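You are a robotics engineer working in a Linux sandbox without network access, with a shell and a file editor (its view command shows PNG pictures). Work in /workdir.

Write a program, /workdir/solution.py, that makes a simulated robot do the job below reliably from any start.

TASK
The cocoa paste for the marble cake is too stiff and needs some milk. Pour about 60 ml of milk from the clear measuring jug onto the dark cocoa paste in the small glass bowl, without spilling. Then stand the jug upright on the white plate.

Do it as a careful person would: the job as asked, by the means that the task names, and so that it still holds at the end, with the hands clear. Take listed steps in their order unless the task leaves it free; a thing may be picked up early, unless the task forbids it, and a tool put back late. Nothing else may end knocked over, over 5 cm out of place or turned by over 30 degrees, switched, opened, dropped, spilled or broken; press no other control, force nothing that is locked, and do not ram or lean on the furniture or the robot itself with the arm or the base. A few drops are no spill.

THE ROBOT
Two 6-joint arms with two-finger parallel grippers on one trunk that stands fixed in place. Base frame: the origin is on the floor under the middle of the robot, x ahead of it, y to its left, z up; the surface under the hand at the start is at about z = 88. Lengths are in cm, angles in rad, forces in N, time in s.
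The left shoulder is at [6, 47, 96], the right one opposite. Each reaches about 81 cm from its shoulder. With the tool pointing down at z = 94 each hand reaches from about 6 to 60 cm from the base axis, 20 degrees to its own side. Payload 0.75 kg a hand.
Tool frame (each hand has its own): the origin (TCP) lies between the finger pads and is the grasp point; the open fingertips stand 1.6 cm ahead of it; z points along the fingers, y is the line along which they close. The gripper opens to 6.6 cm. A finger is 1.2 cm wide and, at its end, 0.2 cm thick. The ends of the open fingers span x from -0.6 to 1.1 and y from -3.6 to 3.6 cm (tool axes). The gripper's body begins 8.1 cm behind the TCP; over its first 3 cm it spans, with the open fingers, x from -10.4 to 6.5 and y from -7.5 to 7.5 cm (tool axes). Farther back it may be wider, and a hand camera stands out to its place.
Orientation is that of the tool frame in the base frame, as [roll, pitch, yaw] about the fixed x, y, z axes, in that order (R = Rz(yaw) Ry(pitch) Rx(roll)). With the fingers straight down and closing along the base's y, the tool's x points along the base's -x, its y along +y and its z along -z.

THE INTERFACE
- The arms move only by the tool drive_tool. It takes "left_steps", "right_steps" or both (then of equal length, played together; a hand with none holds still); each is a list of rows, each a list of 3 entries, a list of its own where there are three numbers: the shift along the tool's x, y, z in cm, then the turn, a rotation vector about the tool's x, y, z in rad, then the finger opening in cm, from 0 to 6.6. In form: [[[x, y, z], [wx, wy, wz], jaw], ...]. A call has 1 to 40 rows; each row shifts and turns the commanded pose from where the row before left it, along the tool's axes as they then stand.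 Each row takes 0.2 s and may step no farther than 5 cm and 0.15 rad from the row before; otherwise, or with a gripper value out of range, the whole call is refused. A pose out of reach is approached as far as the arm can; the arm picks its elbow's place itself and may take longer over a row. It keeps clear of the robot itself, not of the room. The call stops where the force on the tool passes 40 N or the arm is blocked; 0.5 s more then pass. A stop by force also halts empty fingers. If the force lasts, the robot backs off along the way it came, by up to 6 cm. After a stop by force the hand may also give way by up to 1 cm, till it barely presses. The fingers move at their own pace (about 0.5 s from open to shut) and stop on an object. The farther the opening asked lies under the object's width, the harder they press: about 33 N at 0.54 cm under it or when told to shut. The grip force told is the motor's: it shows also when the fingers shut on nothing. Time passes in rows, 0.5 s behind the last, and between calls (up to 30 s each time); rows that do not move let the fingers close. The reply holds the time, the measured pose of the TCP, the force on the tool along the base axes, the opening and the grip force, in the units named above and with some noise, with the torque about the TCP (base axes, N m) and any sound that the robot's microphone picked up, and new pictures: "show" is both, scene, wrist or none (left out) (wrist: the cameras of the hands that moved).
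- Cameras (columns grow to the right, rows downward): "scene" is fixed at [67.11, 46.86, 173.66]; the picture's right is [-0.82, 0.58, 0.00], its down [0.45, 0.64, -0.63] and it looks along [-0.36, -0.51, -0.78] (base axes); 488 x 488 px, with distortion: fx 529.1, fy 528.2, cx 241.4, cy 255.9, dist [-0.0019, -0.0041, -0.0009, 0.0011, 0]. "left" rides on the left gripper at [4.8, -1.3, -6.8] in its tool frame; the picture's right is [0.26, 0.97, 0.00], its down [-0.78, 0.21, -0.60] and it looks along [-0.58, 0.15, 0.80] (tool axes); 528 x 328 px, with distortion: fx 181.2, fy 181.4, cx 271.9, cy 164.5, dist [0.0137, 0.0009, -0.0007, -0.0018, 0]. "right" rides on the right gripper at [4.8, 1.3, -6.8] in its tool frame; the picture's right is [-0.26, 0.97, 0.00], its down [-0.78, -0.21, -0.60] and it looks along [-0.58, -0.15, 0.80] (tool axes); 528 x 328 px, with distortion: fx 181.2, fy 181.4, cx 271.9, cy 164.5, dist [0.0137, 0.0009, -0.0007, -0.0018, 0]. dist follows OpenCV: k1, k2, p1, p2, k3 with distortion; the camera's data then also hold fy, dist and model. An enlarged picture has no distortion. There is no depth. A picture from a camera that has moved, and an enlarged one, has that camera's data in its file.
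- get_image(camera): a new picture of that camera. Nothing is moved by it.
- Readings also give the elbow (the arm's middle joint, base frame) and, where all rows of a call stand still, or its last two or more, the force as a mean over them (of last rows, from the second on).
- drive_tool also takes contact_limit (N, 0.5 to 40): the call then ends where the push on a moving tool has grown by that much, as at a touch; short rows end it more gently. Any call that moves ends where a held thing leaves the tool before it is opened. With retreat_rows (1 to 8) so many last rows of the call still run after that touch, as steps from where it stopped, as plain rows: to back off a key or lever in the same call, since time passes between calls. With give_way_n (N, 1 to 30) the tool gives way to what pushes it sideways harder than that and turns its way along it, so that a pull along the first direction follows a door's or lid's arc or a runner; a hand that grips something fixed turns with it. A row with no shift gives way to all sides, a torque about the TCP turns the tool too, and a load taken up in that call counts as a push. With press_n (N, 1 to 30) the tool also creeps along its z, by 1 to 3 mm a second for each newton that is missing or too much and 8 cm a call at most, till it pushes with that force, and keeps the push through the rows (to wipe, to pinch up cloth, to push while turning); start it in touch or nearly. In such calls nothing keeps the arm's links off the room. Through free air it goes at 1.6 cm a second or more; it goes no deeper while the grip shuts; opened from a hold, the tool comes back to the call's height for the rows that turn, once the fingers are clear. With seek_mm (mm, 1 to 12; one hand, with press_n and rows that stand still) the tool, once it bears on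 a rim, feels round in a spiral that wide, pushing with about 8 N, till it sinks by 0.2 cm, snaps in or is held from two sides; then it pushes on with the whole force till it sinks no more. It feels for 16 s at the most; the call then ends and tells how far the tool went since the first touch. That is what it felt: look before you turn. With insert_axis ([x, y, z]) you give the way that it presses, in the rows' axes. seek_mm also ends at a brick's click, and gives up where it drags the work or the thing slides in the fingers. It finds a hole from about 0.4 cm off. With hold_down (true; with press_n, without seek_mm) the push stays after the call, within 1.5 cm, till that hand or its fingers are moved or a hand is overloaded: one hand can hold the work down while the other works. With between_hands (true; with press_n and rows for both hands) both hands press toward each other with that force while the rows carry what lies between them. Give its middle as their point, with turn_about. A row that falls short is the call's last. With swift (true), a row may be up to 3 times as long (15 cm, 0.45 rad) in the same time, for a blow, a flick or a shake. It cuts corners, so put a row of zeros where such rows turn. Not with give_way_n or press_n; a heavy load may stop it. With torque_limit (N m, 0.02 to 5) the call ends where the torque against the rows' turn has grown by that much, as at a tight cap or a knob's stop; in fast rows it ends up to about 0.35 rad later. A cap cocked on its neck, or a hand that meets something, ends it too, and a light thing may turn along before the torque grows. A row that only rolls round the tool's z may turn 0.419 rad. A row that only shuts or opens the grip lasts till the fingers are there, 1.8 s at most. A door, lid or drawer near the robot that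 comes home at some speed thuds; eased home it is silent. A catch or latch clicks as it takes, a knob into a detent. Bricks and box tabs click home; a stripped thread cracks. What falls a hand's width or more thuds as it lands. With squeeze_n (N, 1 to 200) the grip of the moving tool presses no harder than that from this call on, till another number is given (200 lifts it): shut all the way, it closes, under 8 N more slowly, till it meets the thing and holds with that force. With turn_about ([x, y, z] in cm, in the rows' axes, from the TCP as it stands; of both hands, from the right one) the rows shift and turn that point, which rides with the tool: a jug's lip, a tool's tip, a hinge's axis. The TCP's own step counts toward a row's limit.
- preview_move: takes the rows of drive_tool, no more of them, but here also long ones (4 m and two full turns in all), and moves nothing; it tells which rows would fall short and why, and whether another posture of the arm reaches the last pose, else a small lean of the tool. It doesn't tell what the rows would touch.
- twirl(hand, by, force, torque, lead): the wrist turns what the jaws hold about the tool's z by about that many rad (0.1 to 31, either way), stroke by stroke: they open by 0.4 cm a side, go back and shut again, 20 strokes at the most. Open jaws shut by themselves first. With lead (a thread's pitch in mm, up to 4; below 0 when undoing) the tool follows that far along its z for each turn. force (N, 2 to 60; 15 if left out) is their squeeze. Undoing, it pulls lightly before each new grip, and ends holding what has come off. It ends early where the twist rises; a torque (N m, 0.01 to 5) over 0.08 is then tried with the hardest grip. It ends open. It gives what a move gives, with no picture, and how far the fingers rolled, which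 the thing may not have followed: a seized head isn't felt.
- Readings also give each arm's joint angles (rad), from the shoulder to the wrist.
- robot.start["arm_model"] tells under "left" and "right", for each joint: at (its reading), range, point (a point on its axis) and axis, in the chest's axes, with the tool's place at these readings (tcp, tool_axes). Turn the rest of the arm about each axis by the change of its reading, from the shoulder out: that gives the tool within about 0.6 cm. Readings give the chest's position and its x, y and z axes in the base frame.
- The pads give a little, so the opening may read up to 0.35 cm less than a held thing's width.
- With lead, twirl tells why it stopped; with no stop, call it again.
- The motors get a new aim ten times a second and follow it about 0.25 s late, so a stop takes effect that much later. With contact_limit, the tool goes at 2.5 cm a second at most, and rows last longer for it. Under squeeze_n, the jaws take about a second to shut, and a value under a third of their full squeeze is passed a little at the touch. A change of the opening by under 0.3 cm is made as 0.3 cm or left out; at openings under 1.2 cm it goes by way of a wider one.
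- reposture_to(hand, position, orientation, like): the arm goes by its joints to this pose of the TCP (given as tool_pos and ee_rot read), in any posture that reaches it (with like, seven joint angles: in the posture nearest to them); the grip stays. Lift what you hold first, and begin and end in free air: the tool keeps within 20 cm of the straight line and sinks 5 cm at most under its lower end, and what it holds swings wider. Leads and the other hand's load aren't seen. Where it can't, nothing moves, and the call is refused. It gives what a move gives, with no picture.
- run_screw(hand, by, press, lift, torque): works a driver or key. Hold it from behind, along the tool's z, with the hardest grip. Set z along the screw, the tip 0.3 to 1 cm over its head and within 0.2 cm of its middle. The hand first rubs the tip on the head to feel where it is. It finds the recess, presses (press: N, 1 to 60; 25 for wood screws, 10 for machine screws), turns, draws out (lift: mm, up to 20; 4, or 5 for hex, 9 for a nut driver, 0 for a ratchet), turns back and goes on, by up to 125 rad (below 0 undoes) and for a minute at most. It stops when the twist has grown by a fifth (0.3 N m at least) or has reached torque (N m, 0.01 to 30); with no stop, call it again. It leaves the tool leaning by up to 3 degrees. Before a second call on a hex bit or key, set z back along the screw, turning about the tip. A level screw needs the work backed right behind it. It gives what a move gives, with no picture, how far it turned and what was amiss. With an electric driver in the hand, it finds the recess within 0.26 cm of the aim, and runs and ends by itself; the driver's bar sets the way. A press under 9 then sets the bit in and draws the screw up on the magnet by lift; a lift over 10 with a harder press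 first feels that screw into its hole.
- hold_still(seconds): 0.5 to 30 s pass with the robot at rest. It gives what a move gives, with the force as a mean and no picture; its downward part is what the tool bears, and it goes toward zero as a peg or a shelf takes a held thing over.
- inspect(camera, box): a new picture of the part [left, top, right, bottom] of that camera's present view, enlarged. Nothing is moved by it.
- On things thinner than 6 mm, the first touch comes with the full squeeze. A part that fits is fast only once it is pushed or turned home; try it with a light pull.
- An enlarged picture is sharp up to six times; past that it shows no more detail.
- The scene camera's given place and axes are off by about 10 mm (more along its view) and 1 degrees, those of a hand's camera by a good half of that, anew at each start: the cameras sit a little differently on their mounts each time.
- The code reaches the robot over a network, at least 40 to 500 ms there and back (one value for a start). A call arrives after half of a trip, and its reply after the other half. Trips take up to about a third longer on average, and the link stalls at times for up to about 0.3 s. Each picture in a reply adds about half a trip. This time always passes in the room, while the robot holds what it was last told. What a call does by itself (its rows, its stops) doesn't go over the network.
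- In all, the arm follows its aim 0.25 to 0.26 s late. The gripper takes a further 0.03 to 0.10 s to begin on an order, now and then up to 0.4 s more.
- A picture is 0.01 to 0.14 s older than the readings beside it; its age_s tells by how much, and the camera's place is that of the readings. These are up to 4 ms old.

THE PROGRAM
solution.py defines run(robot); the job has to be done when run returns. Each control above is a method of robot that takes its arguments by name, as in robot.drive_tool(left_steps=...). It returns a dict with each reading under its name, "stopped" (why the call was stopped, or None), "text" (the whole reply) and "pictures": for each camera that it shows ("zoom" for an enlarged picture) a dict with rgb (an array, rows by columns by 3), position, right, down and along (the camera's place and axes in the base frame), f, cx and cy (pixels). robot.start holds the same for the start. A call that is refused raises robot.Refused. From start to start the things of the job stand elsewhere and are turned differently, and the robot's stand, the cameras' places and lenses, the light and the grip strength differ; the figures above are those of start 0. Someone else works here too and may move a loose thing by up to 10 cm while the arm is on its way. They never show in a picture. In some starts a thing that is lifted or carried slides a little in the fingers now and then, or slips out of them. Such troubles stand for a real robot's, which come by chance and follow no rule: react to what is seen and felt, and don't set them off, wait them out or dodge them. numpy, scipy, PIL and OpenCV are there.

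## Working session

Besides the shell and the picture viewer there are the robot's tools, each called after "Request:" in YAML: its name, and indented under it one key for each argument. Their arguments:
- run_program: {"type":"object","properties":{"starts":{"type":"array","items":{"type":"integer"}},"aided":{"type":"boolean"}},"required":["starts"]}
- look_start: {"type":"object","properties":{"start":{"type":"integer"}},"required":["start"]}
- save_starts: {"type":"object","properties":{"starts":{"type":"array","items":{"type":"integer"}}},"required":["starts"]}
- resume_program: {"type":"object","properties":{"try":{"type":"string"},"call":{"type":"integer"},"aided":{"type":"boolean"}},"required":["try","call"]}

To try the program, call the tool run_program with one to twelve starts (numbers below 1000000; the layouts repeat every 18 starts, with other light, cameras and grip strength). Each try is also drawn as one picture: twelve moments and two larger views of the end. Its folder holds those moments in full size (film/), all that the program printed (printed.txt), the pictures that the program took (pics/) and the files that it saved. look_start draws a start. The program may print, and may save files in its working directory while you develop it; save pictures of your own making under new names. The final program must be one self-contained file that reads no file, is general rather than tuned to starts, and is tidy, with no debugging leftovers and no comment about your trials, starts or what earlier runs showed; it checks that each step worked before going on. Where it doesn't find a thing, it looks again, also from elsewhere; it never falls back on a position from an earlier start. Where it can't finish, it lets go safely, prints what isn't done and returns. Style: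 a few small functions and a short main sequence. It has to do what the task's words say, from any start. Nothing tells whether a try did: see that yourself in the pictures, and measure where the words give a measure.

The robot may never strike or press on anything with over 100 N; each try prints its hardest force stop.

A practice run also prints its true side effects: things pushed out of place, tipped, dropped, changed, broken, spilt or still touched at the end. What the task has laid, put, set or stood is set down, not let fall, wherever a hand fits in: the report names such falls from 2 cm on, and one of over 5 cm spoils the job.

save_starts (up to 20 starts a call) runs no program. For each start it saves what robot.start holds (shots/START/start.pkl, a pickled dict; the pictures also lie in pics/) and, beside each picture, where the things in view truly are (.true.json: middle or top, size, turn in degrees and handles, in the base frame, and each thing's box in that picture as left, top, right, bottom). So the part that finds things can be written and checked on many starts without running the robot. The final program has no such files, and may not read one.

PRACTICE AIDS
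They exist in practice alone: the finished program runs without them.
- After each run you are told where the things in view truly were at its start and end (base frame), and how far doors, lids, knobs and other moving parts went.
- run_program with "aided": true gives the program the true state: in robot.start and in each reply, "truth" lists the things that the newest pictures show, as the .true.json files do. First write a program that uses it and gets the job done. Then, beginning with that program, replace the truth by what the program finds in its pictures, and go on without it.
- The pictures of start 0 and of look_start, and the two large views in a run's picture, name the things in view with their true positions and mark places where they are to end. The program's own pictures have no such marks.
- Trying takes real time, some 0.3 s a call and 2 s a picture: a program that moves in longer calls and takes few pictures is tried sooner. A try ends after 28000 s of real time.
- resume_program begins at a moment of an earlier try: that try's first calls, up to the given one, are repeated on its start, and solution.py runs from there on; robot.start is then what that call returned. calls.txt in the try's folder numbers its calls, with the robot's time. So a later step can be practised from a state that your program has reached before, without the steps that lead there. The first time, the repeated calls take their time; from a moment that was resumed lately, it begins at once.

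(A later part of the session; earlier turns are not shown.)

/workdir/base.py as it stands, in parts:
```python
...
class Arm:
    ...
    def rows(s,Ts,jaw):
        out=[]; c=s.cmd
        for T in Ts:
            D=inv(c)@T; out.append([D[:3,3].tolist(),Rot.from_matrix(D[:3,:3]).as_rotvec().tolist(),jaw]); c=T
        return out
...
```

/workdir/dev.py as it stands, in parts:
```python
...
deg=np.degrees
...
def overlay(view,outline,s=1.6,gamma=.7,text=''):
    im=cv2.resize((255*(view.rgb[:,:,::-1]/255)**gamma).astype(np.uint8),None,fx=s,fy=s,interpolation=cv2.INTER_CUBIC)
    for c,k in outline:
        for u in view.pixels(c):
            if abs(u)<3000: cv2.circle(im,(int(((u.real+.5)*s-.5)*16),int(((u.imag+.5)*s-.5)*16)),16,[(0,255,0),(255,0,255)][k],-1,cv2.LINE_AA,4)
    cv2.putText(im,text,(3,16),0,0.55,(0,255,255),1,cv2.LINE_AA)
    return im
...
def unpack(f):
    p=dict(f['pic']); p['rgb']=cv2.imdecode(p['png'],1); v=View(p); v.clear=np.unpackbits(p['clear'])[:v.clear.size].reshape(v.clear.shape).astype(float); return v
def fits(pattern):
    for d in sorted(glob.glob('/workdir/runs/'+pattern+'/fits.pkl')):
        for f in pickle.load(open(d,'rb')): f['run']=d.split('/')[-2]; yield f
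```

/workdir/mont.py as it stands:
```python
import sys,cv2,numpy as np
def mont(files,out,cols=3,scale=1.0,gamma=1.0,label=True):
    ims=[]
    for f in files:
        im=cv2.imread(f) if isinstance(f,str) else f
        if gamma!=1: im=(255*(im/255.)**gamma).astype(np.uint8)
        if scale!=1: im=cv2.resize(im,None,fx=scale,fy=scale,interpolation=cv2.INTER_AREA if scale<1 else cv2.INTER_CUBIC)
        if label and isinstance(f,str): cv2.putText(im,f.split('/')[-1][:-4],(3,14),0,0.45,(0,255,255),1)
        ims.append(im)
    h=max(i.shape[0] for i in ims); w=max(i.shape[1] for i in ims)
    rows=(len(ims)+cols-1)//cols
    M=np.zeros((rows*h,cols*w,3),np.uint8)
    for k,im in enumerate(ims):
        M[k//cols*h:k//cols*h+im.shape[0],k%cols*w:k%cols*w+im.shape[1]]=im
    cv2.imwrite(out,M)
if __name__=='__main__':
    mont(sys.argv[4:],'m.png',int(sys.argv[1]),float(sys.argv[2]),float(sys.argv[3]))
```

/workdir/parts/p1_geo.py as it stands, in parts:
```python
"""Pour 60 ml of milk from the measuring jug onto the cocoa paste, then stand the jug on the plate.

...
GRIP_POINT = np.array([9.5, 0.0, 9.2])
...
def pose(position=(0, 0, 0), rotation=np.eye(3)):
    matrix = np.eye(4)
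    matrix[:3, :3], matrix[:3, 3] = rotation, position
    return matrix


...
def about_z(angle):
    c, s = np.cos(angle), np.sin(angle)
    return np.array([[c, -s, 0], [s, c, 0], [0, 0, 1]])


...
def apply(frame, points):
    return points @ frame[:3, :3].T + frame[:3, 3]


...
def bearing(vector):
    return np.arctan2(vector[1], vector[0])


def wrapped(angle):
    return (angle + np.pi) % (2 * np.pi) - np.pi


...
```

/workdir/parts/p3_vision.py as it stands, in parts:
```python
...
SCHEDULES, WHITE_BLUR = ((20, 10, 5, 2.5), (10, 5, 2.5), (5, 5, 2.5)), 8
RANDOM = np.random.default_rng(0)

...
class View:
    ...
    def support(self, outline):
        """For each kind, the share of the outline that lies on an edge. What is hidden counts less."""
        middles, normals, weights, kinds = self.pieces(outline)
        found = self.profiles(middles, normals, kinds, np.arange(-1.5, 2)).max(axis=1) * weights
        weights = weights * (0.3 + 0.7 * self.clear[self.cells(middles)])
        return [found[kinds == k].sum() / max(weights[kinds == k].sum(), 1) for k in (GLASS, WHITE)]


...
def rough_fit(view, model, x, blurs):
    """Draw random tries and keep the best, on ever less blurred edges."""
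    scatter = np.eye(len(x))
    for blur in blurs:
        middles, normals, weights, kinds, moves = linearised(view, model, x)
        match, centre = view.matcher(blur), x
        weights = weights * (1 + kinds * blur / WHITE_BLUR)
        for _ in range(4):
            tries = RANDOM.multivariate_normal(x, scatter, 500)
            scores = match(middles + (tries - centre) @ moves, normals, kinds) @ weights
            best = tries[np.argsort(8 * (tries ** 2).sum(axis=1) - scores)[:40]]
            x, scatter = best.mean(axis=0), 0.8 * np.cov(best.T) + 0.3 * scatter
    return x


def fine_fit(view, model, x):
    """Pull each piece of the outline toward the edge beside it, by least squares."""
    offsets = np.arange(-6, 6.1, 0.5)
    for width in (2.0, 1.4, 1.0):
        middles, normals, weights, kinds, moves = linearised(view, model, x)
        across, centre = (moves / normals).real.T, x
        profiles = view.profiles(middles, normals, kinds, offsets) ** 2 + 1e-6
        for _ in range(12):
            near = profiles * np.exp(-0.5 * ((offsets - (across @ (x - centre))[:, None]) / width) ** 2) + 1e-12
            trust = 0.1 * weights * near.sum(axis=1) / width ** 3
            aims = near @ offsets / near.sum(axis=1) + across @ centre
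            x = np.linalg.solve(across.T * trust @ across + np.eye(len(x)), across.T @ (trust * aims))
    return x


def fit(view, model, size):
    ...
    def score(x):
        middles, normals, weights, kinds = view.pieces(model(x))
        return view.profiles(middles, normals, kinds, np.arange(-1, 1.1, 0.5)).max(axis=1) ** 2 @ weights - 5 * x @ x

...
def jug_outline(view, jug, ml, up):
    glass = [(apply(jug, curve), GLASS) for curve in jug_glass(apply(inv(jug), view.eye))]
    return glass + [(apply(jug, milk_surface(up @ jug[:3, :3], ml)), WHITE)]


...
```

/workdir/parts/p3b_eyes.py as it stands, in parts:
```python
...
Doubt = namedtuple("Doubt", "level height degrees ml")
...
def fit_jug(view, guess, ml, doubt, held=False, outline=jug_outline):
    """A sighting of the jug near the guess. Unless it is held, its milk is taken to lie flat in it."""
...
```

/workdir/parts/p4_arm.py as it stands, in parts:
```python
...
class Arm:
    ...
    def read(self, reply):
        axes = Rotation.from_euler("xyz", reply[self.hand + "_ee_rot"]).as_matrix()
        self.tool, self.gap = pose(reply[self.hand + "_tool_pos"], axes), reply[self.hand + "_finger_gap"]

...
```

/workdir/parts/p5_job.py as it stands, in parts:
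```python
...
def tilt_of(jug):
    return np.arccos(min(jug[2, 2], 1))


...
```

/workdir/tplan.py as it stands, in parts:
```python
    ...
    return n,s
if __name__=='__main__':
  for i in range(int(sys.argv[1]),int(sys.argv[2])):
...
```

View /workdir/m.png

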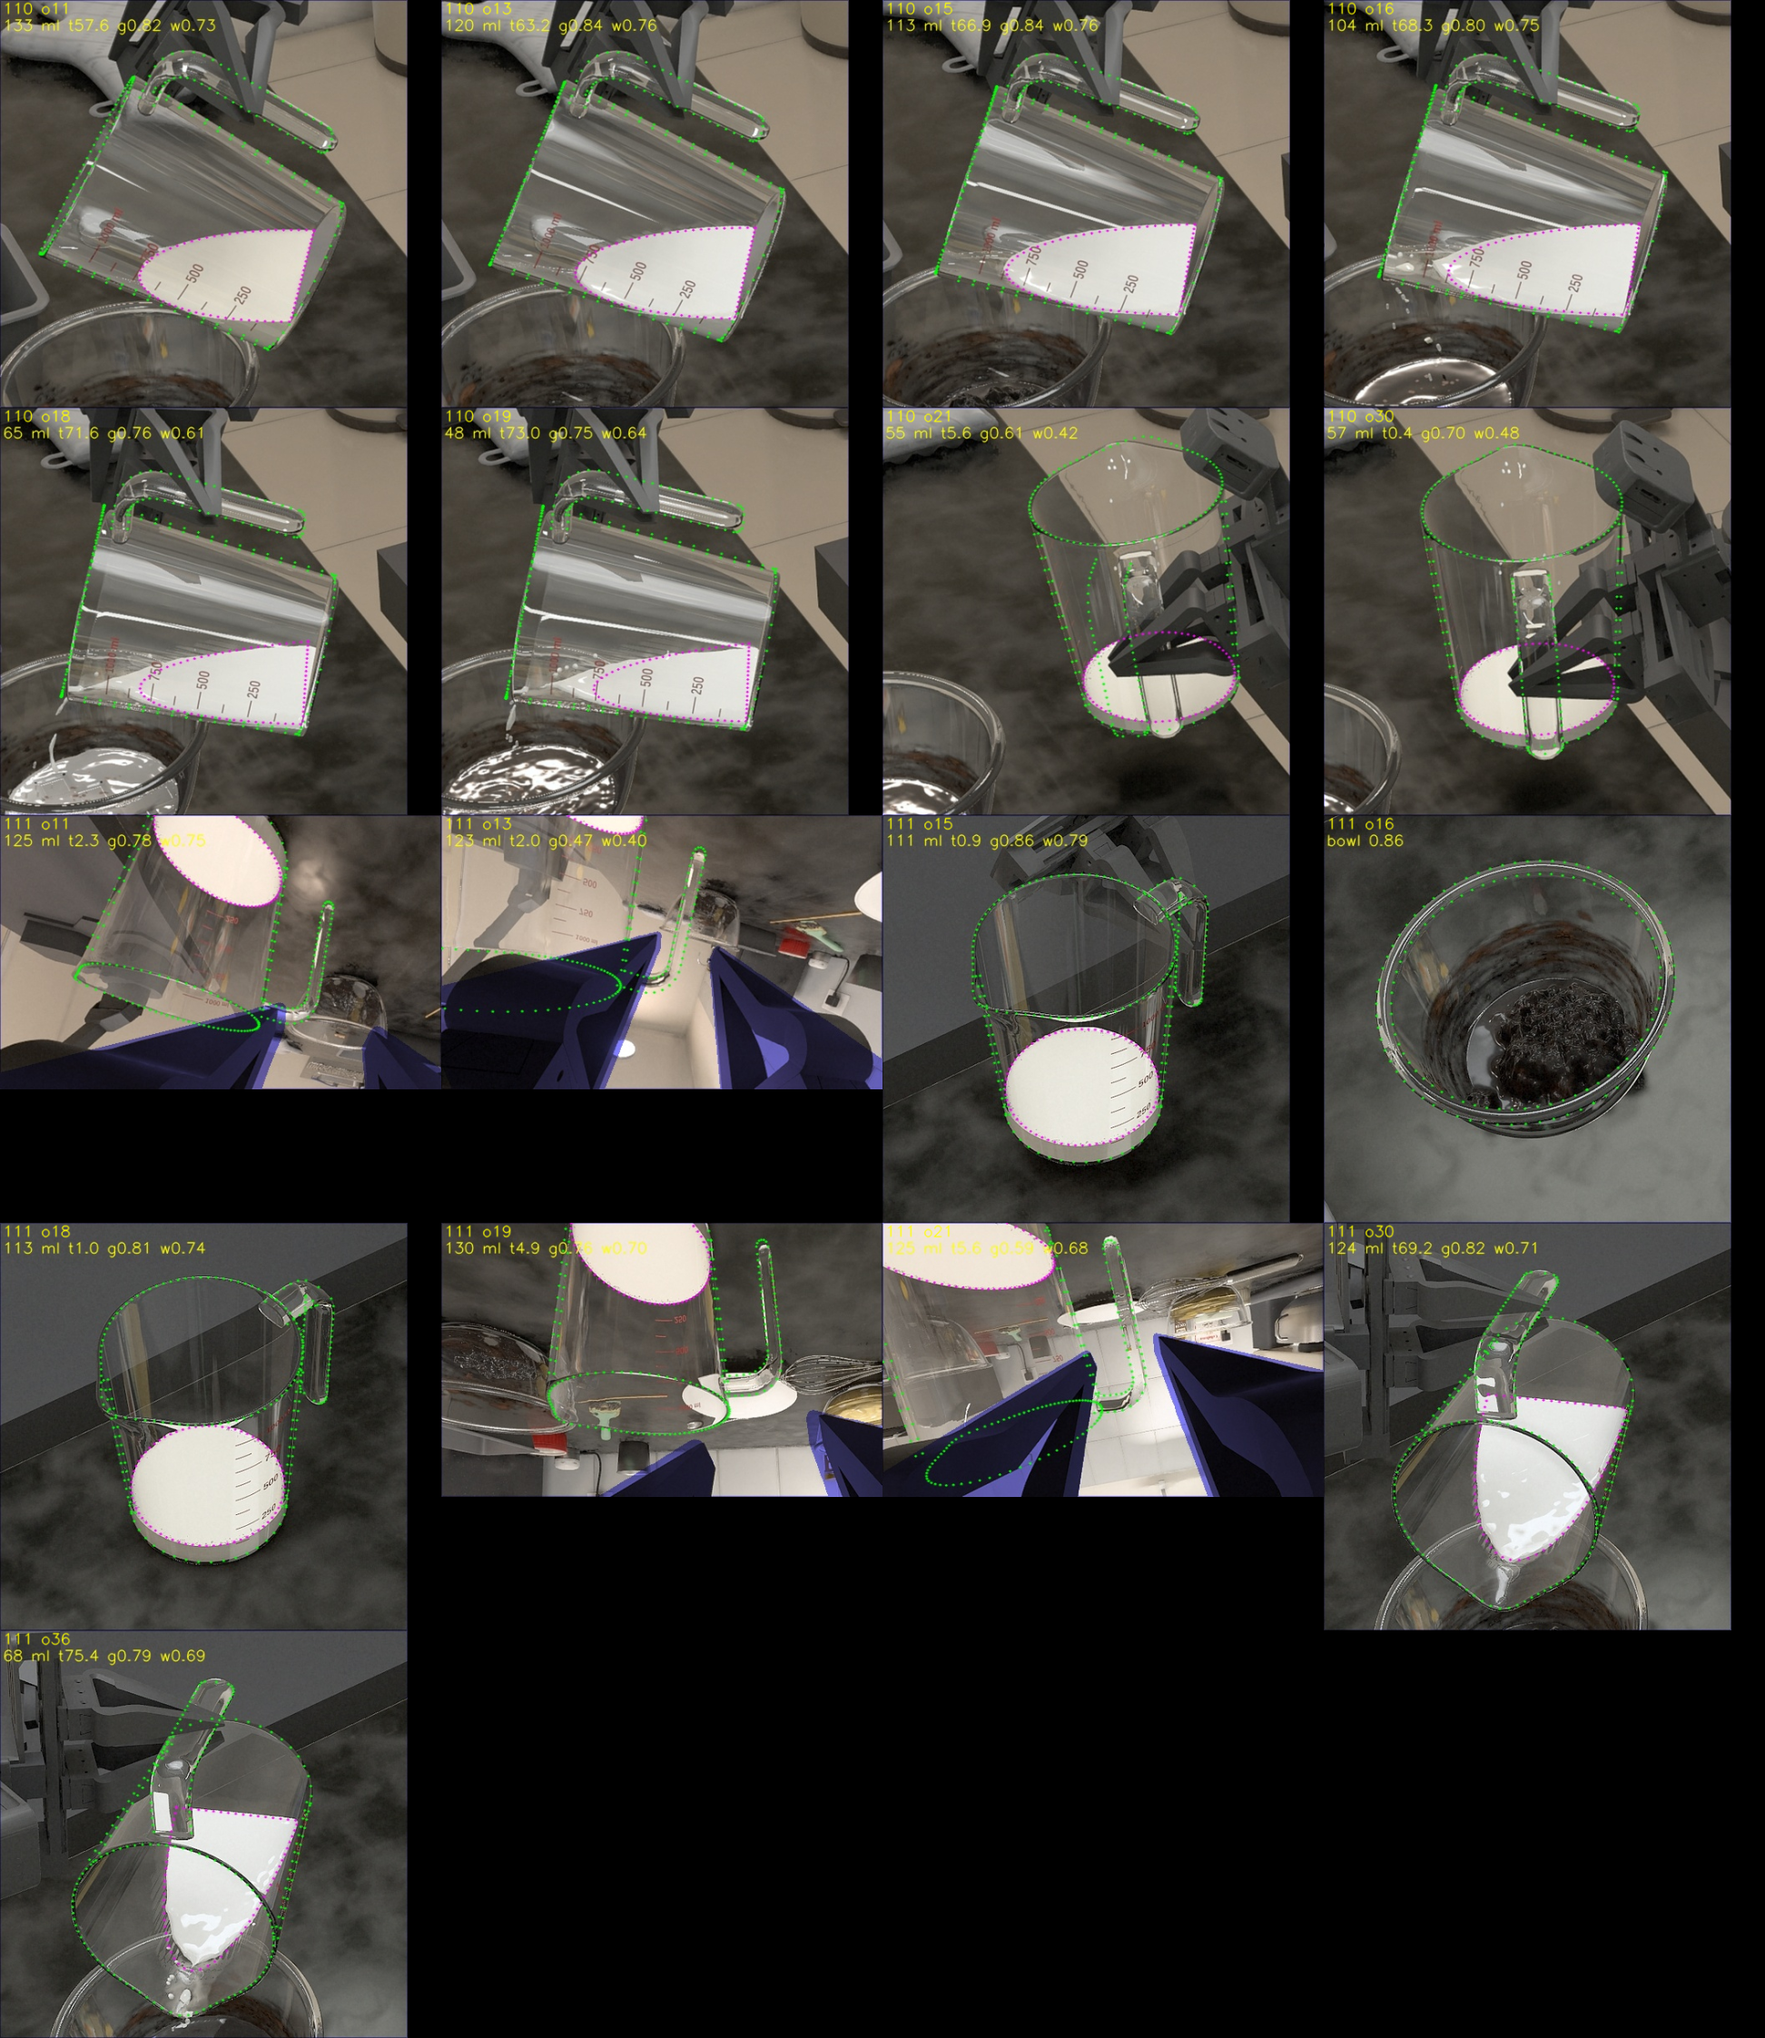

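```bash
cd /workdir; python3 - <<'E'
s=open('/workdir/parts/p3_vision.py').read()
s=s.replace("best = tries[np.argsort(8 * (tries ** 2).sum(axis=1) - scores)[:40]]","best = tries[np.argsort(PRIOR_WEIGHT * (tries ** 2).sum(axis=1) - scores)[:40]]")
s=s.replace("@ weights - 5 * x @ x","@ weights - PRIOR_WEIGHT * x @ x").replace("trust = 0.1 * weights","trust = EDGE_TRUST * weights")
s=s.replace("RANDOM = np","PRIOR_WEIGHT, EDGE_TRUST = 15, 0.015\nRANDOM = np")
open('/workdir/parts/p3_vision.py','w').write(s)
E
cat > replay.py <<'E'
from dev import *
import dev
def true_of(f):
    for t in f['truth'] or []:
        if t['name']=='measuring jug': return t
def pours(pat):
    R={}
    for f in fits(pat):
        if f['who'][-2:]==['measure','watch']: R.setdefault(f['run'],{})[f['pic']['png'].tobytes()[:4000]]=f
    return {k:list(v.values()) for k,v in R.items()}
def replay(F,doubts,out=None):
    held=inv(F[0]['tool'])@F[0]['guess']; ml=F[0]['ml']; rows=[]
    for k,f in enumerate(F):
        v=unpack(f); d=doubts[min(k,len(doubts)-1)]
        s=fit_jug(v,f['tool']@held,ml,d,True); held=inv(f['tool'])@s.jug; ml=s.ml; t=true_of(f)
        rows.append([ml,deg(tilt_of(s.jug)),deg(tilt_of(s.jug))-t['tilt'] if t else 0,deg(wrapped(bearing(s.jug[:3,0]-s.jug[:3,2])-rad(t['yaw']))) if t else 0,100*s.glass,100*s.white])
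        if out is not None: out.append(overlay(v,jug_outline(v,s.jug,s.ml,np.array([0,0,1.])),1,text='%.0f'%ml))
    return np.array(rows).T
if __name__=='__main__':
    np.set_printoptions(precision=1,formatter={'float':'{:5.1f}'.format})
    P=pours(sys.argv[1])
    for pw,tr in eval(sys.argv[2]):
        dev.PRIOR_WEIGHT,dev.EDGE_TRUST=pw,tr
        for run,F in P.items():
            print(run,pw,tr); print(replay(F,[Doubt(.8,.8,5,25),Doubt(.4,.4,2,12),Doubt(.3,.3,1.5,12),Doubt(.15,.15,.7,15)]))
E
python3 replay.py '01[45]*' '[(15,.015),(15,.1)]'
```

```text
014_start11 15 0.015
[[138.7 142.5 148.4 136.4 134.8 134.9 134.0 134.5 134.0 133.6 133.6 116.4  97.8  84.9  78.4  74.2  74.5]
 [ 43.2  51.5  52.3  56.2  56.1  58.0  60.0  61.8  63.3  65.7  67.2  69.2  70.8  71.8  72.3  72.2  59.2]
 [ -1.8  -1.5  -1.7  -0.8  -0.9  -1.0  -1.0  -1.2  -1.7  -1.3  -0.8  -0.8  -1.2  -1.2  -0.7  -0.8  -0.8]
 [  2.7   3.9   0.2   1.0   0.9   0.7   0.8   1.1   1.4   1.5   2.3   2.3   3.0   3.2   2.2   2.2  -0.6]
 [ 85.7  86.8  87.6  87.0  87.1  87.2  86.6  85.5  84.5  85.3  85.1  85.7  85.4  85.0  85.2  85.0  84.5]
 [ 73.9  71.2  77.8  78.8  79.4  78.5  77.9  79.0  77.9  76.7  76.2  76.1  77.8  75.3  76.8  79.3  76.1]]
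015_start110 15 0.015
[[133.9 133.7 120.9 119.6 115.0 112.7 100.0  73.1  54.6  48.9]
 [ 45.0  57.6  63.1  64.9  67.0  69.6  71.9  74.6  76.6  70.6]
 [  0.0   0.6   0.1  -0.1  -1.0  -0.4  -0.1  -0.4  -0.4   0.6]
 [ -4.6  -0.9   0.2   0.3   1.3   0.7   0.5  -0.4  -0.3   2.4]
 [ 79.3  81.6  84.5  82.7  82.3  73.7  77.0  79.5  78.8  72.8]
 [ 73.4  73.3  75.8  75.9  72.2  75.0  71.2  71.5  74.3  75.8]]
015_start111 15 0.015
[[130.3 132.4 122.6 121.7 120.8 121.1 107.8  89.5  80.2  73.0  70.4  67.3  62.4  62.1]
 [ 40.8  58.0  63.0  65.2  67.6  70.1  72.3  74.3  74.2  74.8  74.9  75.4  75.8  68.8]
 [  0.8   1.0   1.0   1.2   0.6   1.1   1.3   1.3   1.2   0.8   0.9   1.4   0.8   0.8]
 [  0.8   4.9   3.2   3.2   3.1   4.1   4.0   4.0   4.0   4.8   4.8   5.5   4.6   5.7]
 [ 80.7  81.8  80.7  81.2  79.2  80.2  81.0  79.7  79.1  78.5  78.0  78.6  78.3  80.0]
 [ 68.1  72.7  72.1  70.3  68.5  70.9  66.6  68.7  70.4  68.8  68.3  68.6  69.4  70.5]]
014_start11 15 0.1
[[141.8 147.5 148.4 135.7 134.5 134.3 133.5 134.3 133.8 133.4 133.7 115.8  97.5  84.1  78.0  73.7  74.3]
 [ 43.2  51.4  52.3  56.3  56.2  58.1  60.0  61.8  63.3  65.7  67.2  69.2  70.8  71.9  72.3  72.2  59.2]
 [ -1.8  -1.6  -1.7  -0.7  -0.8  -0.9  -1.0  -1.2  -1.7  -1.3  -0.8  -0.8  -1.2  -1.1  -0.7  -0.8  -0.8]
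 [  2.8   4.3   0.3   1.1   0.9   0.8   0.9   1.1   1.4   1.4   2.2   2.2   3.0   3.3   2.2   2.3  -0.6]
 [ 85.4  86.5  87.6  87.2  87.2  87.1  86.6  85.8  84.5  85.3  85.0  85.6  85.4  84.6  84.6  84.6  84.2]
 [ 73.8  77.8  77.5  78.9  79.5  78.6  78.2  78.9  78.4  77.1  76.2  76.4  77.9  75.4  76.8  79.3  76.3]]
015_start110 15 0.1
[[134.0 133.4 119.8 118.6 113.1 104.6  92.1  64.0  47.3  44.0]
 [ 45.0  57.6  63.2  64.8  66.9  68.3  70.0  71.6  72.9  68.7]
 [ -0.0   0.6   0.2  -0.2  -1.1  -1.7  -2.0  -3.4  -4.1  -1.3]
 [ -4.5  -0.8   0.2   0.4   1.3   2.3   3.0   3.4   4.0   4.5]
 [ 79.6  81.7  84.2  82.8  83.6  84.0  82.9  81.4  78.8  81.9]
 [ 73.4  73.4  75.9  76.5  75.6  66.1  57.5  57.5  61.6  59.4]]
015_start111 15 0.1
[[133.6 133.7 122.8 122.3 120.8 124.0 109.7  91.0  81.2  73.5  71.0  67.9  63.5  62.9]
 [ 40.8  57.9  63.0  65.1  67.6  69.1  71.5  73.9  74.2  74.8  74.7  75.4  75.7  68.7]
 [  0.8   0.9   1.0   1.1   0.6   0.1   0.5   0.9   1.2   0.8   0.7   1.4   0.7   0.7]
 [  1.1   4.8   3.2   3.2   3.1   4.5   4.3   4.1   4.0   4.8   4.9   5.5   4.7   5.8]
 [ 81.3  81.9  80.6  80.8  79.4  82.7  81.7  79.8  78.9  78.5  78.4  78.7  78.4  80.1]
 [ 68.2  73.0  71.9  70.5  68.5  71.4  67.6  68.6  70.8  68.8  68.7  69.0  69.6  70.3]]
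```

```bash
cd /workdir; cat > t14.py <<'E'
from dev import *
np.set_printoptions(formatter={'float':'{:5.2f}'.format})
rng=np.random.default_rng(0); prev=None
for f in fits('01[45]*'):
    if f['who'][-1]!='aim_at_handle' or (f['n']>9 and f['run'][-3:] in('108','114','116','120')): continue
    v=unpack(f); stage={2:0,.9:1,.7:2}[f['doubt'][0]]; d=[Doubt(2,1,3,15),Doubt(.9,.7,2.5,15),Doubt(.6,.5,1.2,15)][stage]
    def run(G):
        s=fit_jug(v,G,f['ml'],d); o=jug_outline(v,s.jug,s.ml,s.jug[:3,2]); return s,[s.glass,s.white,v.support(o[:1])[0]]
    s,a=run(f['guess']); R=[]
    for k in range(4):
        an=rng.uniform(0,6.28); s2,b=run(pose(rng.uniform(5,9)*about_z(an)[:,0])@s.jug); R.append(b if norm((s2.jug-s.jug)[:3,3])>1.5 else [0,0,0])
    print(f['run'][9:],f['n'],stage,'true',np.array(a),'moved',apply(inv(f['tool']),apply(s.jug,GRIP_POINT))-apply(inv(f['tool']),apply(f['guess'],GRIP_POINT)),'false max',np.max(R,0))
E
python3 t14.py | sort -k3,3 -s
```

```text
11 4 0 true [ 0.82  0.64  0.79] moved [ 0.37  0.36 -0.43] false max [ 0.39  0.02  0.22]
108 4 0 true [ 0.73  0.73  0.67] moved [-3.29  0.90  1.33] false max [ 0.41  0.00  0.33]
110 4 0 true [ 0.85  0.68  0.91] moved [ 1.74 -0.17 -0.21] false max [0 0 0]
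110 26 0 true [ 0.84  0.77  0.85] moved [-1.95 -0.30  0.83] false max [ 0.48  0.01  0.60]
111 4 0 true [ 0.78  0.76  0.79] moved [-0.41 -0.31  1.75] false max [0 0 0]
111 11 0 true [ 0.77  0.75  0.76] moved [-0.51 -0.50  1.78] false max [0 0 0]
111 19 0 true [ 0.79  0.69  0.92] moved [ 0.15  0.15  0.73] false max [ 0.40  0.01  0.11]
111 44 0 true [ 0.84  0.72  0.87] moved [ 1.13 -1.38 -0.00] false max [0 0 0]
114 4 0 true [ 0.79  0.69  0.82] moved [-0.25 -1.44 -0.05] false max [0 0 0]
116 4 0 true [ 0.72  0.03  0.81] moved [ 1.53 -1.30 -2.15] false max [0 0 0]
116 8 0 true [ 0.73  0.03  0.84] moved [ 1.52 -1.31 -2.07] false max [ 0.36  0.02  0.19]
120 4 0 true [ 0.75  0.59  0.83] moved [-0.88 -0.64  1.15] false max [0 0 0]
11 5 1 true [ 0.64  0.70  0.53] moved [-0.08 -0.21 -0.28] false max [ 0.22  0.12  0.06]
108 5 1 true [ 0.63  0.76  0.65] moved [ 0.58 -1.01 -0.54] false max [ 0.44  0.37  0.41]
110 5 1 true [ 0.67  0.80  0.66] moved [-0.29  0.06 -0.06] false max [ 0.47  0.46  0.54]
110 27 1 true [ 0.71  0.82  0.64] moved [ 0.06  0.17 -0.14] false max [ 0.39  0.05  0.23]
111 5 1 true [ 0.58  0.83  0.61] moved [-0.28  0.08 -0.14] false max [ 0.37  0.46  0.37]
111 12 1 true [ 0.61  0.83  0.65] moved [-0.31  0.06 -0.10] false max [ 0.22  0.12  0.25]
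111 20 1 true [ 0.71  0.82  0.73] moved [-0.14 -1.24  0.26] false max [ 0.38  0.03  0.49]
111 45 1 true [ 0.70  0.81  0.73] moved [-0.65 -0.10  0.05] false max [ 0.26  0.09  0.26]
114 5 1 true [ 0.61  0.77  0.58] moved [ 0.16 -0.11 -0.32] false max [ 0.45  0.45  0.32]
120 5 1 true [ 0.60  0.69  0.66] moved [-0.03 -0.09 -0.25] false max [ 0.38  0.39  0.13]
11 6 2 true [ 0.52  0.66  0.64] moved [-0.22 -0.23  0.23] false max [ 0.37  0.21  0.31]
108 6 2 true [ 0.54  0.14  0.75] moved [-0.11 -0.81  0.52] false max [ 0.13  0.05  0.31]
110 6 2 true [ 0.55  0.76  0.63] moved [-0.45  0.26  0.26] false max [ 0.27  0.08  0.19]
110 7 2 true [ 0.52  0.69  0.61] moved [-0.06 -0.07  0.03] false max [ 0.26  0.09  0.15]
110 28 2 true [ 0.58  0.65  0.68] moved [ 0.07  0.32 -0.02] false max [ 0.31  0.04  0.33]
111 6 2 true [ 0.46  0.28  0.63] moved [-0.31 -0.31 -0.06] false max [ 0.32  0.06  0.37]
111 7 2 true [ 0.47  0.06  0.66] moved [ 0.23 -0.09  0.15] false max [ 0.33  0.03  0.35]
111 13 2 true [ 0.48  0.41  0.63] moved [-0.54 -0.24 -0.23] false max [ 0.30  0.07  0.29]
111 21 2 true [ 0.59  0.67  0.74] moved [-0.42  0.16  0.24] false max [ 0.32  0.08  0.34]
111 46 2 true [ 0.57  0.72  0.71] moved [-0.80 -0.04  0.15] false max [ 0.34  0.31  0.34]
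114 6 2 true [ 0.44  0.00  0.60] moved [ 0.25  0.51 -0.32] false max [ 0.15  0.03  0.20]
120 6 2 true [ 0.39  0.00  0.56] moved [ 0.67 -0.47  0.03] false max [ 0.17  0.00  0.31]
```

```bash
cd /workdir; cat build.sh; wc -l parts/*.py; cat parts/p1_geo.py parts/p2_plan.py
```

```text
#!/bin/bash
cd /workdir
cat parts/p1_geo.py parts/p2_plan.py parts/p3_vision.py parts/p3b_eyes.py parts/p4_arm.py parts/p5_job.py > solution.py
[ "$1" = dev ] && cat devlog.py >> solution.py
python3 -c "import ast;ast.parse(open('solution.py').read())" && wc -l solution.py
  164 parts/p1_geo.py
  199 parts/p2_plan.py
  207 parts/p3_vision.py
  122 parts/p3b_eyes.py
   57 parts/p4_arm.py
  253 parts/p5_job.py
 1002 total
"""Pour 60 ml of milk from the measuring jug onto the cocoa paste, then stand the jug on the plate.

Lengths are in cm, angles in rad. A pose is a 4 x 4 matrix in the base frame. The jug's frame has its
origin under the middle of its base, z up its axis and x toward its handle.
"""
from collections import namedtuple
from itertools import product

import cv2
import numpy as np
from numpy import radians as rad
from numpy.linalg import inv, norm
from scipy.optimize import brentq
from scipy.spatial.transform import Rotation

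WANTED_ML = 60.0
ATTEMPTS = 2
TABLE = 88.0

SHOULDER = {"left": np.array([6.0, 47.0, 96.0]), "right": np.array([6.0, -47.0, 96.0])}
OTHER = {"left": "right", "right": "left"}
UPPER_ARM, FOREARM, HAND = 30.58, 30.0, 20.0
OPEN, NARROW = 6.6, 3.6
FAST, STEADY, SLOW = 3.5, 2.0, 1.2
MOST_LEAD = 4.5

JUG_HEIGHT, JUG_RADIUS = 14.4, 5.87
LIP = np.array([-7.05, 0.0, JUG_HEIGHT])
MIDDLE = np.array([1.0, 0.0, JUG_HEIGHT / 2])
GRIP_POINT = np.array([9.5, 0.0, 9.2])
GRIP_PITCH, BAR_SLANT = rad(25), rad(2)
BOWL_HEIGHT, BOWL_RADIUS = 9.0, 8.55
PLATE_HEIGHT, PLATE_RADIUS, PLATE_FLOOR = 1.9, 9.98, 0.6


class Trouble(Exception):
    """A step did not work."""


class Moved(Trouble):
    """The bowl or the plate is no longer where it was."""


# ---------------------------------------------------------------- poses and kinematics

def pose(position=(0, 0, 0), rotation=np.eye(3)):
    matrix = np.eye(4)
    matrix[:3, :3], matrix[:3, 3] = rotation, position
    return matrix


def about_y(angle):
    c, s = np.cos(angle), np.sin(angle)
    return np.array([[c, 0, s], [0, 1, 0], [-s, 0, c]])


def about_z(angle):
    c, s = np.cos(angle), np.sin(angle)
    return np.array([[c, -s, 0], [s, c, 0], [0, 0, 1]])


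def turned(vector):
    return cv2.Rodrigues(np.array(vector, float))[0]


def turn_of(rotation):
    return Rotation.from_matrix(rotation).as_rotvec()


def apply(frame, points):
    return points @ frame[:3, :3].T + frame[:3, 3]


def raised(frame, height):
    return pose([0, 0, height]) @ frame


def carried_along(frame, start, end):
    """The pose, shifted and turned by what lies between two others."""
    return pose((frame + end - start)[:3, 3], end[:3, :3] @ start[:3, :3].T @ frame[:3, :3])


def apart(a, b):
    """How far two poses differ, with a turn counted at the jug's width."""
    return max(norm((a - b)[:3, 3]), 12 * norm(turn_of(a[:3, :3].T @ b[:3, :3])))


def bearing(vector):
    return np.arctan2(vector[1], vector[0])


def wrapped(angle):
    return (angle + np.pi) % (2 * np.pi) - np.pi


def aimed(azimuth, pitch):
    """The tool's axes when its fingers point along the azimuth, pitched down, and close level."""
    return about_z(azimuth) @ about_y(np.pi / 2 + pitch)


def standing(place, yaw, floor=TABLE):
    return pose([place[0], place[1], floor], about_z(yaw))


def wrist_of(hand, tool):
    return tool[:3, 3] - HAND * tool[:3, 2] - SHOULDER[hand]


def joints(hand, tool):
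    """Waist, shoulder, elbow and the three wrist angles, with the wrist pitch positive."""
    wrist = wrist_of(hand, tool)
    reach = np.clip(norm(wrist), 5, UPPER_ARM + FOREARM - 0.01)
    rise = np.arctan2(wrist[2], np.hypot(wrist[0], wrist[1]))
    upper = rise + np.arccos((reach ** 2 + UPPER_ARM ** 2 - FOREARM ** 2) / (2 * reach * UPPER_ARM))
    fore = rise - np.arccos((reach ** 2 - UPPER_ARM ** 2 + FOREARM ** 2) / (2 * reach * FOREARM))
    m = about_y(fore) @ about_z(-bearing(wrist)) @ tool[:3, :3] @ about_y(-np.pi / 2)
    return np.array([bearing(wrist), 1.373 - upper, 0.197 + upper - fore, np.arctan2(m[1, 0], -m[2, 0]),
                     np.arccos(np.clip(m[0, 0], -1, 1)), np.arctan2(m[0, 1], m[0, 2])])


def arm_points(hand, tool):
    """Points along the upper arm and the forearm."""
    waist, shoulder = joints(hand, tool)[:2]
    elbow = UPPER_ARM * aimed(waist, shoulder - 1.373)[:, 2]
    return SHOULDER[hand] + np.vstack([np.linspace(0 * elbow, elbow, 7), np.linspace(elbow, wrist_of(hand, tool), 8)])


def strain(hand, *tools):
    """How awkward the worst of these tool poses is for the arm; infinite where it should not go."""
    worst = 0.0
    for tool in tools:
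        reach, q = norm(wrist_of(hand, tool)), joints(hand, tool)
        rolled = max(abs(q[3]), abs(q[5]))
        if not 18 < reach < 57.8 or not 0.15 < q[4] < 2.12 or rolled > 2.85 or q[1] < -1.5:
            return np.inf
        worst = max(worst, (max(0, reach - 49) / 7) ** 3 + 3 * max(0, 0.45 - q[4]) + max(0, q[4] - 1.6)
                    + max(0, rolled - 2.2))
    return worst


def line(start, end):
    """A straight path from one pose to another, as a function of 0..1."""
    turn = turn_of(end[:3, :3] @ start[:3, :3].T)
    return lambda u: pose(start[:3, 3] + u * (end - start)[:3, 3], turned(u * turn) @ start[:3, :3])


def swing(hand, start, end, hump=0.0):
    """A path round the shoulder on which the tool's heading, pitch and roll change evenly."""
    def polar(tool):
        wrist = wrist_of(hand, tool)
        heading = bearing(tool[:3, 1]) - np.pi / 2
        rest = Rotation.from_matrix(about_z(-heading) @ tool[:3, :3] @ about_y(-np.pi / 2)).as_euler("ZXY")
        return np.array([bearing(wrist), norm(wrist[:2]), tool[2, 3], wrapped(heading - bearing(wrist)), *rest[1:]])

    def path(u):
        azimuth, radius, height, heading, roll, pitch = (1 - u) * first + u * last
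        axes = Rotation.from_euler("ZXY", [azimuth + heading, roll, pitch + np.pi / 2]).as_matrix()
        place = SHOULDER[hand] + radius * about_z(azimuth)[:, 0] + HAND * axes[:, 2]
        return pose([place[0], place[1], height + hump * np.sin(np.pi * u)], axes)

    first, last = polar(start), polar(end)
    return path




# ---------------------------------------------------------------- planning

Grip = namedtuple("Grip", "hand side")
GRIPS = [Grip(hand, side) for hand in SHOULDER for side in (1, -1)]
YAWS = rad(np.arange(-180, 180, 10))
STAND_OFF = pose([2.8, 0, -10.8], about_y(rad(20)))
LEAST_LIFT, CLUTTER_HEIGHT = 7.0, 6.0
HAND_HULL = np.array([*product((-3, 2, 6.5), (-7.5, -3.7, 0, 3.7, 7.5), (-8.1, -11)),
                      *product((-10.4, -7), (-3, 3), (-8.1, -11)), *product((-4, 4), (-4, 0, 4), (-15, -19, -23)),
                      *product((0,), (-2.5, 2.5), (1.6, -3))])
JUG_HULL = np.array([[radius * np.cos(a), radius * np.sin(a), z] for a in YAWS[::3]
                     for radius, z in ((5, 0), (5.5, 7), (6.3, JUG_HEIGHT))] + [[10, 0, 3], [10, 0, 13]])


class Layout:
    """Where things stand: the jug's pose (None while it is in a hand), the places of the others, the scene camera."""

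    def __init__(self, eye, jug, bowl, plate):
        self.eye, self.jug, self.bowl, self.plate = eye, jug, bowl, plate
        home = jug[:3, 3]
        front = min(home[0], bowl[0], plate[0] - 30)
        self.spare = np.array([*product(np.linspace(front, max(home[0], front + 8), 3),
                                        np.linspace(bowl[1] - 4, max(home[1], plate[1]), 10), [TABLE])])


def in_hand(side):
    """The tool in the jug's frame: it comes from the side and puts one finger through the handle."""
    return pose(GRIP_POINT, about_y(BAR_SLANT) @ aimed(side * np.pi / 2, GRIP_PITCH))


def backed(tool, distance):
    return tool @ pose([0, 0, -distance])


def parked(hand):
    """Out of the way at the arm's own side, with the hand's camera looking at the wall."""
    outward = np.sign(SHOULDER[hand][1]) * rad(60)
    return pose(SHOULDER[hand] + 38 * about_z(outward)[:, 0] + [0, 0, 27], aimed(outward, rad(25)))


def lookout(hand):
    """Above the table's front edge, with the hand's camera looking over the table."""
    side = np.sign(SHOULDER[hand][1])
    return pose([28, 28 * side, 120], aimed(-side * rad(30), rad(65)))


def gap_to_post(points, place, radius, height):
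    return np.maximum(norm(points[:, :2] - place[:2], axis=1) - radius, points[:, 2] - TABLE - height).min()


def room(points, layout):
    """The least room between these points and the bowl, or the crowded back of the table beside the plate."""
    beside = np.maximum(layout.plate[0] - 8 - points[:, 0], 12 - norm(points[:, :2] - layout.plate[:2], axis=1))
    back = np.maximum(beside, points[:, 2] - TABLE - 10.5).min()
    return min(gap_to_post(points, layout.bowl, BOWL_RADIUS, BOWL_HEIGHT), back + 1)


def sight_gap(eye, targets, points):
    """How near these points come to the lines of sight from the eye to the targets."""
    rays = targets - eye
    share = np.clip((points - eye) @ rays.T / (rays ** 2).sum(axis=1), 0, 1)
    return norm(points[:, None] - eye - share[..., None] * rays, axis=2).min()


def passage(hand, start, end, layout, load=None):
    """Paths that lead up, across and down from one tool pose to another. load: the held jug's hull, in tool axes."""
    hull = HAND_HULL if load is None else np.vstack([HAND_HULL, load])

    def cost(up, down, hump):
        path = swing(hand, raised(start, up), raised(end, down), hump)
        tools = [path(u) for u in np.linspace(0, 1, 25)]
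        points = np.vstack([apply(tool, hull) for tool in tools])
        gap = room(points, layout)
        if layout.jug is not None:
            gap = min(gap, gap_to_post(points, layout.jug[:3, 3], JUG_RADIUS + 1, JUG_HEIGHT))
        low = max(0, TABLE + CLUTTER_HEIGHT + 3 - points[:, 2].min())
        if gap < 2 or np.abs(np.diff([joints(hand, tool) for tool in tools], axis=0)).max() > 1.5:
            return np.inf
        return strain(hand, *tools) + 0.6 * max(0, 5 - gap) + 0.8 * low + 0.02 * (up + down + hump)

    def lifts(tool):
        aloft = apply(tool, hull)[:, 2].min() > TABLE + 12
        return [z for z in ((0, 4, 8) if aloft else (LEAST_LIFT, 10, 14, 18)) if strain(hand, raised(tool, z)) < np.inf]

    best = min([(cost(*choice), choice) for choice in product(lifts(start), lifts(end), (0, 6, 14))],
               default=(np.inf, None))
    if best[0] == np.inf:
        raise Trouble(f"there is no clear way for the {hand} hand")
    up, down, hump = best[1]
    above_start, above_end = raised(start, up), raised(end, down)
    return [line(start, above_start), swing(hand, above_start, above_end, hump), line(above_end, end)]


def standing_cost(grip, jug, layout):
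    """What it costs to take the jug from this pose, or to leave it there, in this grip."""
    tool = jug @ in_hand(grip.side)
    before = tool @ STAND_OFF
    if strain(grip.hand, tool) == np.inf:
        return np.inf
    gap = min(room(apply(t, HAND_HULL), layout) for t in (tool, backed(tool, 4), before))
    if gap < 1:
        return np.inf
    return (strain(grip.hand, tool, before, raised(tool, LEAST_LIFT), raised(before, LEAST_LIFT))
            + 0.5 * max(0, 3.5 - gap) + max(0, -tool[0, 2] - 0.3))


def pouring(bowl, yaw, tilt):
    """The jug's pose over the bowl. It turns about its grip point and is higher while its base swings by."""
    lip = np.array([bowl[0], bowl[1], TABLE + BOWL_HEIGHT + 3]) + 0.5 * about_z(yaw)[:, 0]
    pivot = lip + about_z(yaw) @ about_y(-rad(75)) @ (GRIP_POINT - LIP)
    pivot[2] += np.interp(tilt, rad([0, 40, 56, 70]), [1, 3.5, 3.5, 0])
    return pose(pivot, about_z(yaw) @ about_y(-tilt)) @ pose(-GRIP_POINT)


def watching_cost(grip, jug, layout):
    """How badly the scene camera would see the tilted jug's milk: hidden by the arm, or against something white."""
    tool = jug @ in_hand(grip.side)
    milk = apply(jug, np.array([[-2, -4.5, 0], [-2, 4.5, 0], [-4, -3, 7], [-4, 3, 7], [-5, 0, 0], [-6, 0, 12]]))
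    hand, arm = apply(tool, HAND_HULL[:-4]), arm_points(grip.hand, tool)

    def clear(targets):
        return min(sight_gap(layout.eye, targets, hand) - 1.5, sight_gap(layout.eye, targets, arm) - 5)

    if clear(milk) < 0:
        return np.inf
    rays = milk[:5] - layout.eye
    behind = milk[:5] + rays * ((TABLE + 2.5 - milk[:5, 2]) / rays[:, 2])[:, None]
    white = min(norm(behind[:, :2] - layout.bowl[:2], axis=1).min() - 6.5,
                norm(behind[:, :2] - layout.plate[:2], axis=1).min() - PLATE_RADIUS)
    along = rays[0, :2] @ jug[:2, 2] / norm(rays[0, :2])
    return (0.5 * max(0, 3 - clear(milk)) + 0.3 * max(0, 2 - clear(apply(jug, JUG_HULL[2::3])))
            + 0.6 * max(0, 2.5 - white) + 0.7 * along ** 2)


def pour_plan(grip, layout):
    """Cost and the jug's yaw for the best pour in this grip."""
    def cost(yaw):
        tools = [pouring(layout.bowl, yaw, tilt) @ in_hand(grip.side) for tilt in rad([0, 20, 40, 55, 70, 85])]
        awkward = strain(grip.hand, *tools)
        if awkward == np.inf or np.abs(np.diff([joints(grip.hand, tool) for tool in tools], axis=0)).max() > 1.5:
            return np.inf
        return 1.5 * awkward + watching_cost(grip, pouring(layout.bowl, yaw, rad(75)), layout)

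    return min((cost(yaw), yaw) for yaw in YAWS)


def plate_plan(grip, layout):
    """Cost and the jug's yaw for standing it on the plate, with the hand on the robot's side."""
    return min((standing_cost(grip, standing(layout.plate, yaw, TABLE + PLATE_FLOOR), layout), yaw)
               for yaw in YAWS if np.cos(yaw) < -0.45)


def resting_poses(layout):
    """Poses for setting the jug down to change grips, on the free front of the table."""
    places = [p for p in layout.spare if min(norm(p - layout.bowl), norm(p - layout.plate)) > 17.5]
    jugs = [standing(place, yaw) for place in places for yaw in YAWS]
    return [jug for jug in jugs if room(apply(jug, JUG_HULL[-2:]), layout) > 3]


class Routes:
    """The cheapest chains of grips that lead to the pour, if that is still to do, and on to the plate."""

    REGRIP = 2.0

    def __init__(self, layout, poured):
        self.layout = layout
        rests = resting_poses(layout)
        costs = {grip: np.array([standing_cost(grip, jug, layout) for jug in rests]) for grip in GRIPS}
        unease = np.array([max(0, jug[0, 0]) + 0.1 * max(0, 21 - norm(jug[:3, 3] - layout.bowl)) for jug in rests])
        self.change = {(a, b): min(zip(self.REGRIP + costs[a] + costs[b] + unease, rests), key=lambda way: way[0],
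                                   default=(np.inf, None)) for a, b in product(GRIPS, GRIPS)}
        self.to_go = self.chains({grip: plate_plan(grip, layout)[0] for grip in GRIPS})
        if not poured:
            self.to_go = self.chains({grip: pour_plan(grip, layout)[0] + self.to_go[grip][0] for grip in GRIPS})

    def chains(self, goal_costs):
        """For each grip: the cost to the goal, and the next grip (None if it serves as it is)."""
        best = {grip: (cost, None) for grip, cost in goal_costs.items()}
        for _, a, b in product(range(3), GRIPS, GRIPS):
            if self.change[a, b][0] + best[b][0] < best[a][0]:
                best[a] = (self.change[a, b][0] + best[b][0], b)
        return best

    def first_grip(self):
        cost, grip = min((standing_cost(grip, self.layout.jug, self.layout) + self.to_go[grip][0], grip) for grip in GRIPS)
        if cost == np.inf:
            raise Trouble("no grip on the handle leads on from here")
        return grip

    def resting_pose(self, grip):
        """Where to set the jug down for the next grip; None if this grip serves."""
        cost, following = self.to_go[grip]
        if cost == np.inf:
            raise Trouble("this grip leads nowhere")
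        return following and self.change[grip, following][1]
```

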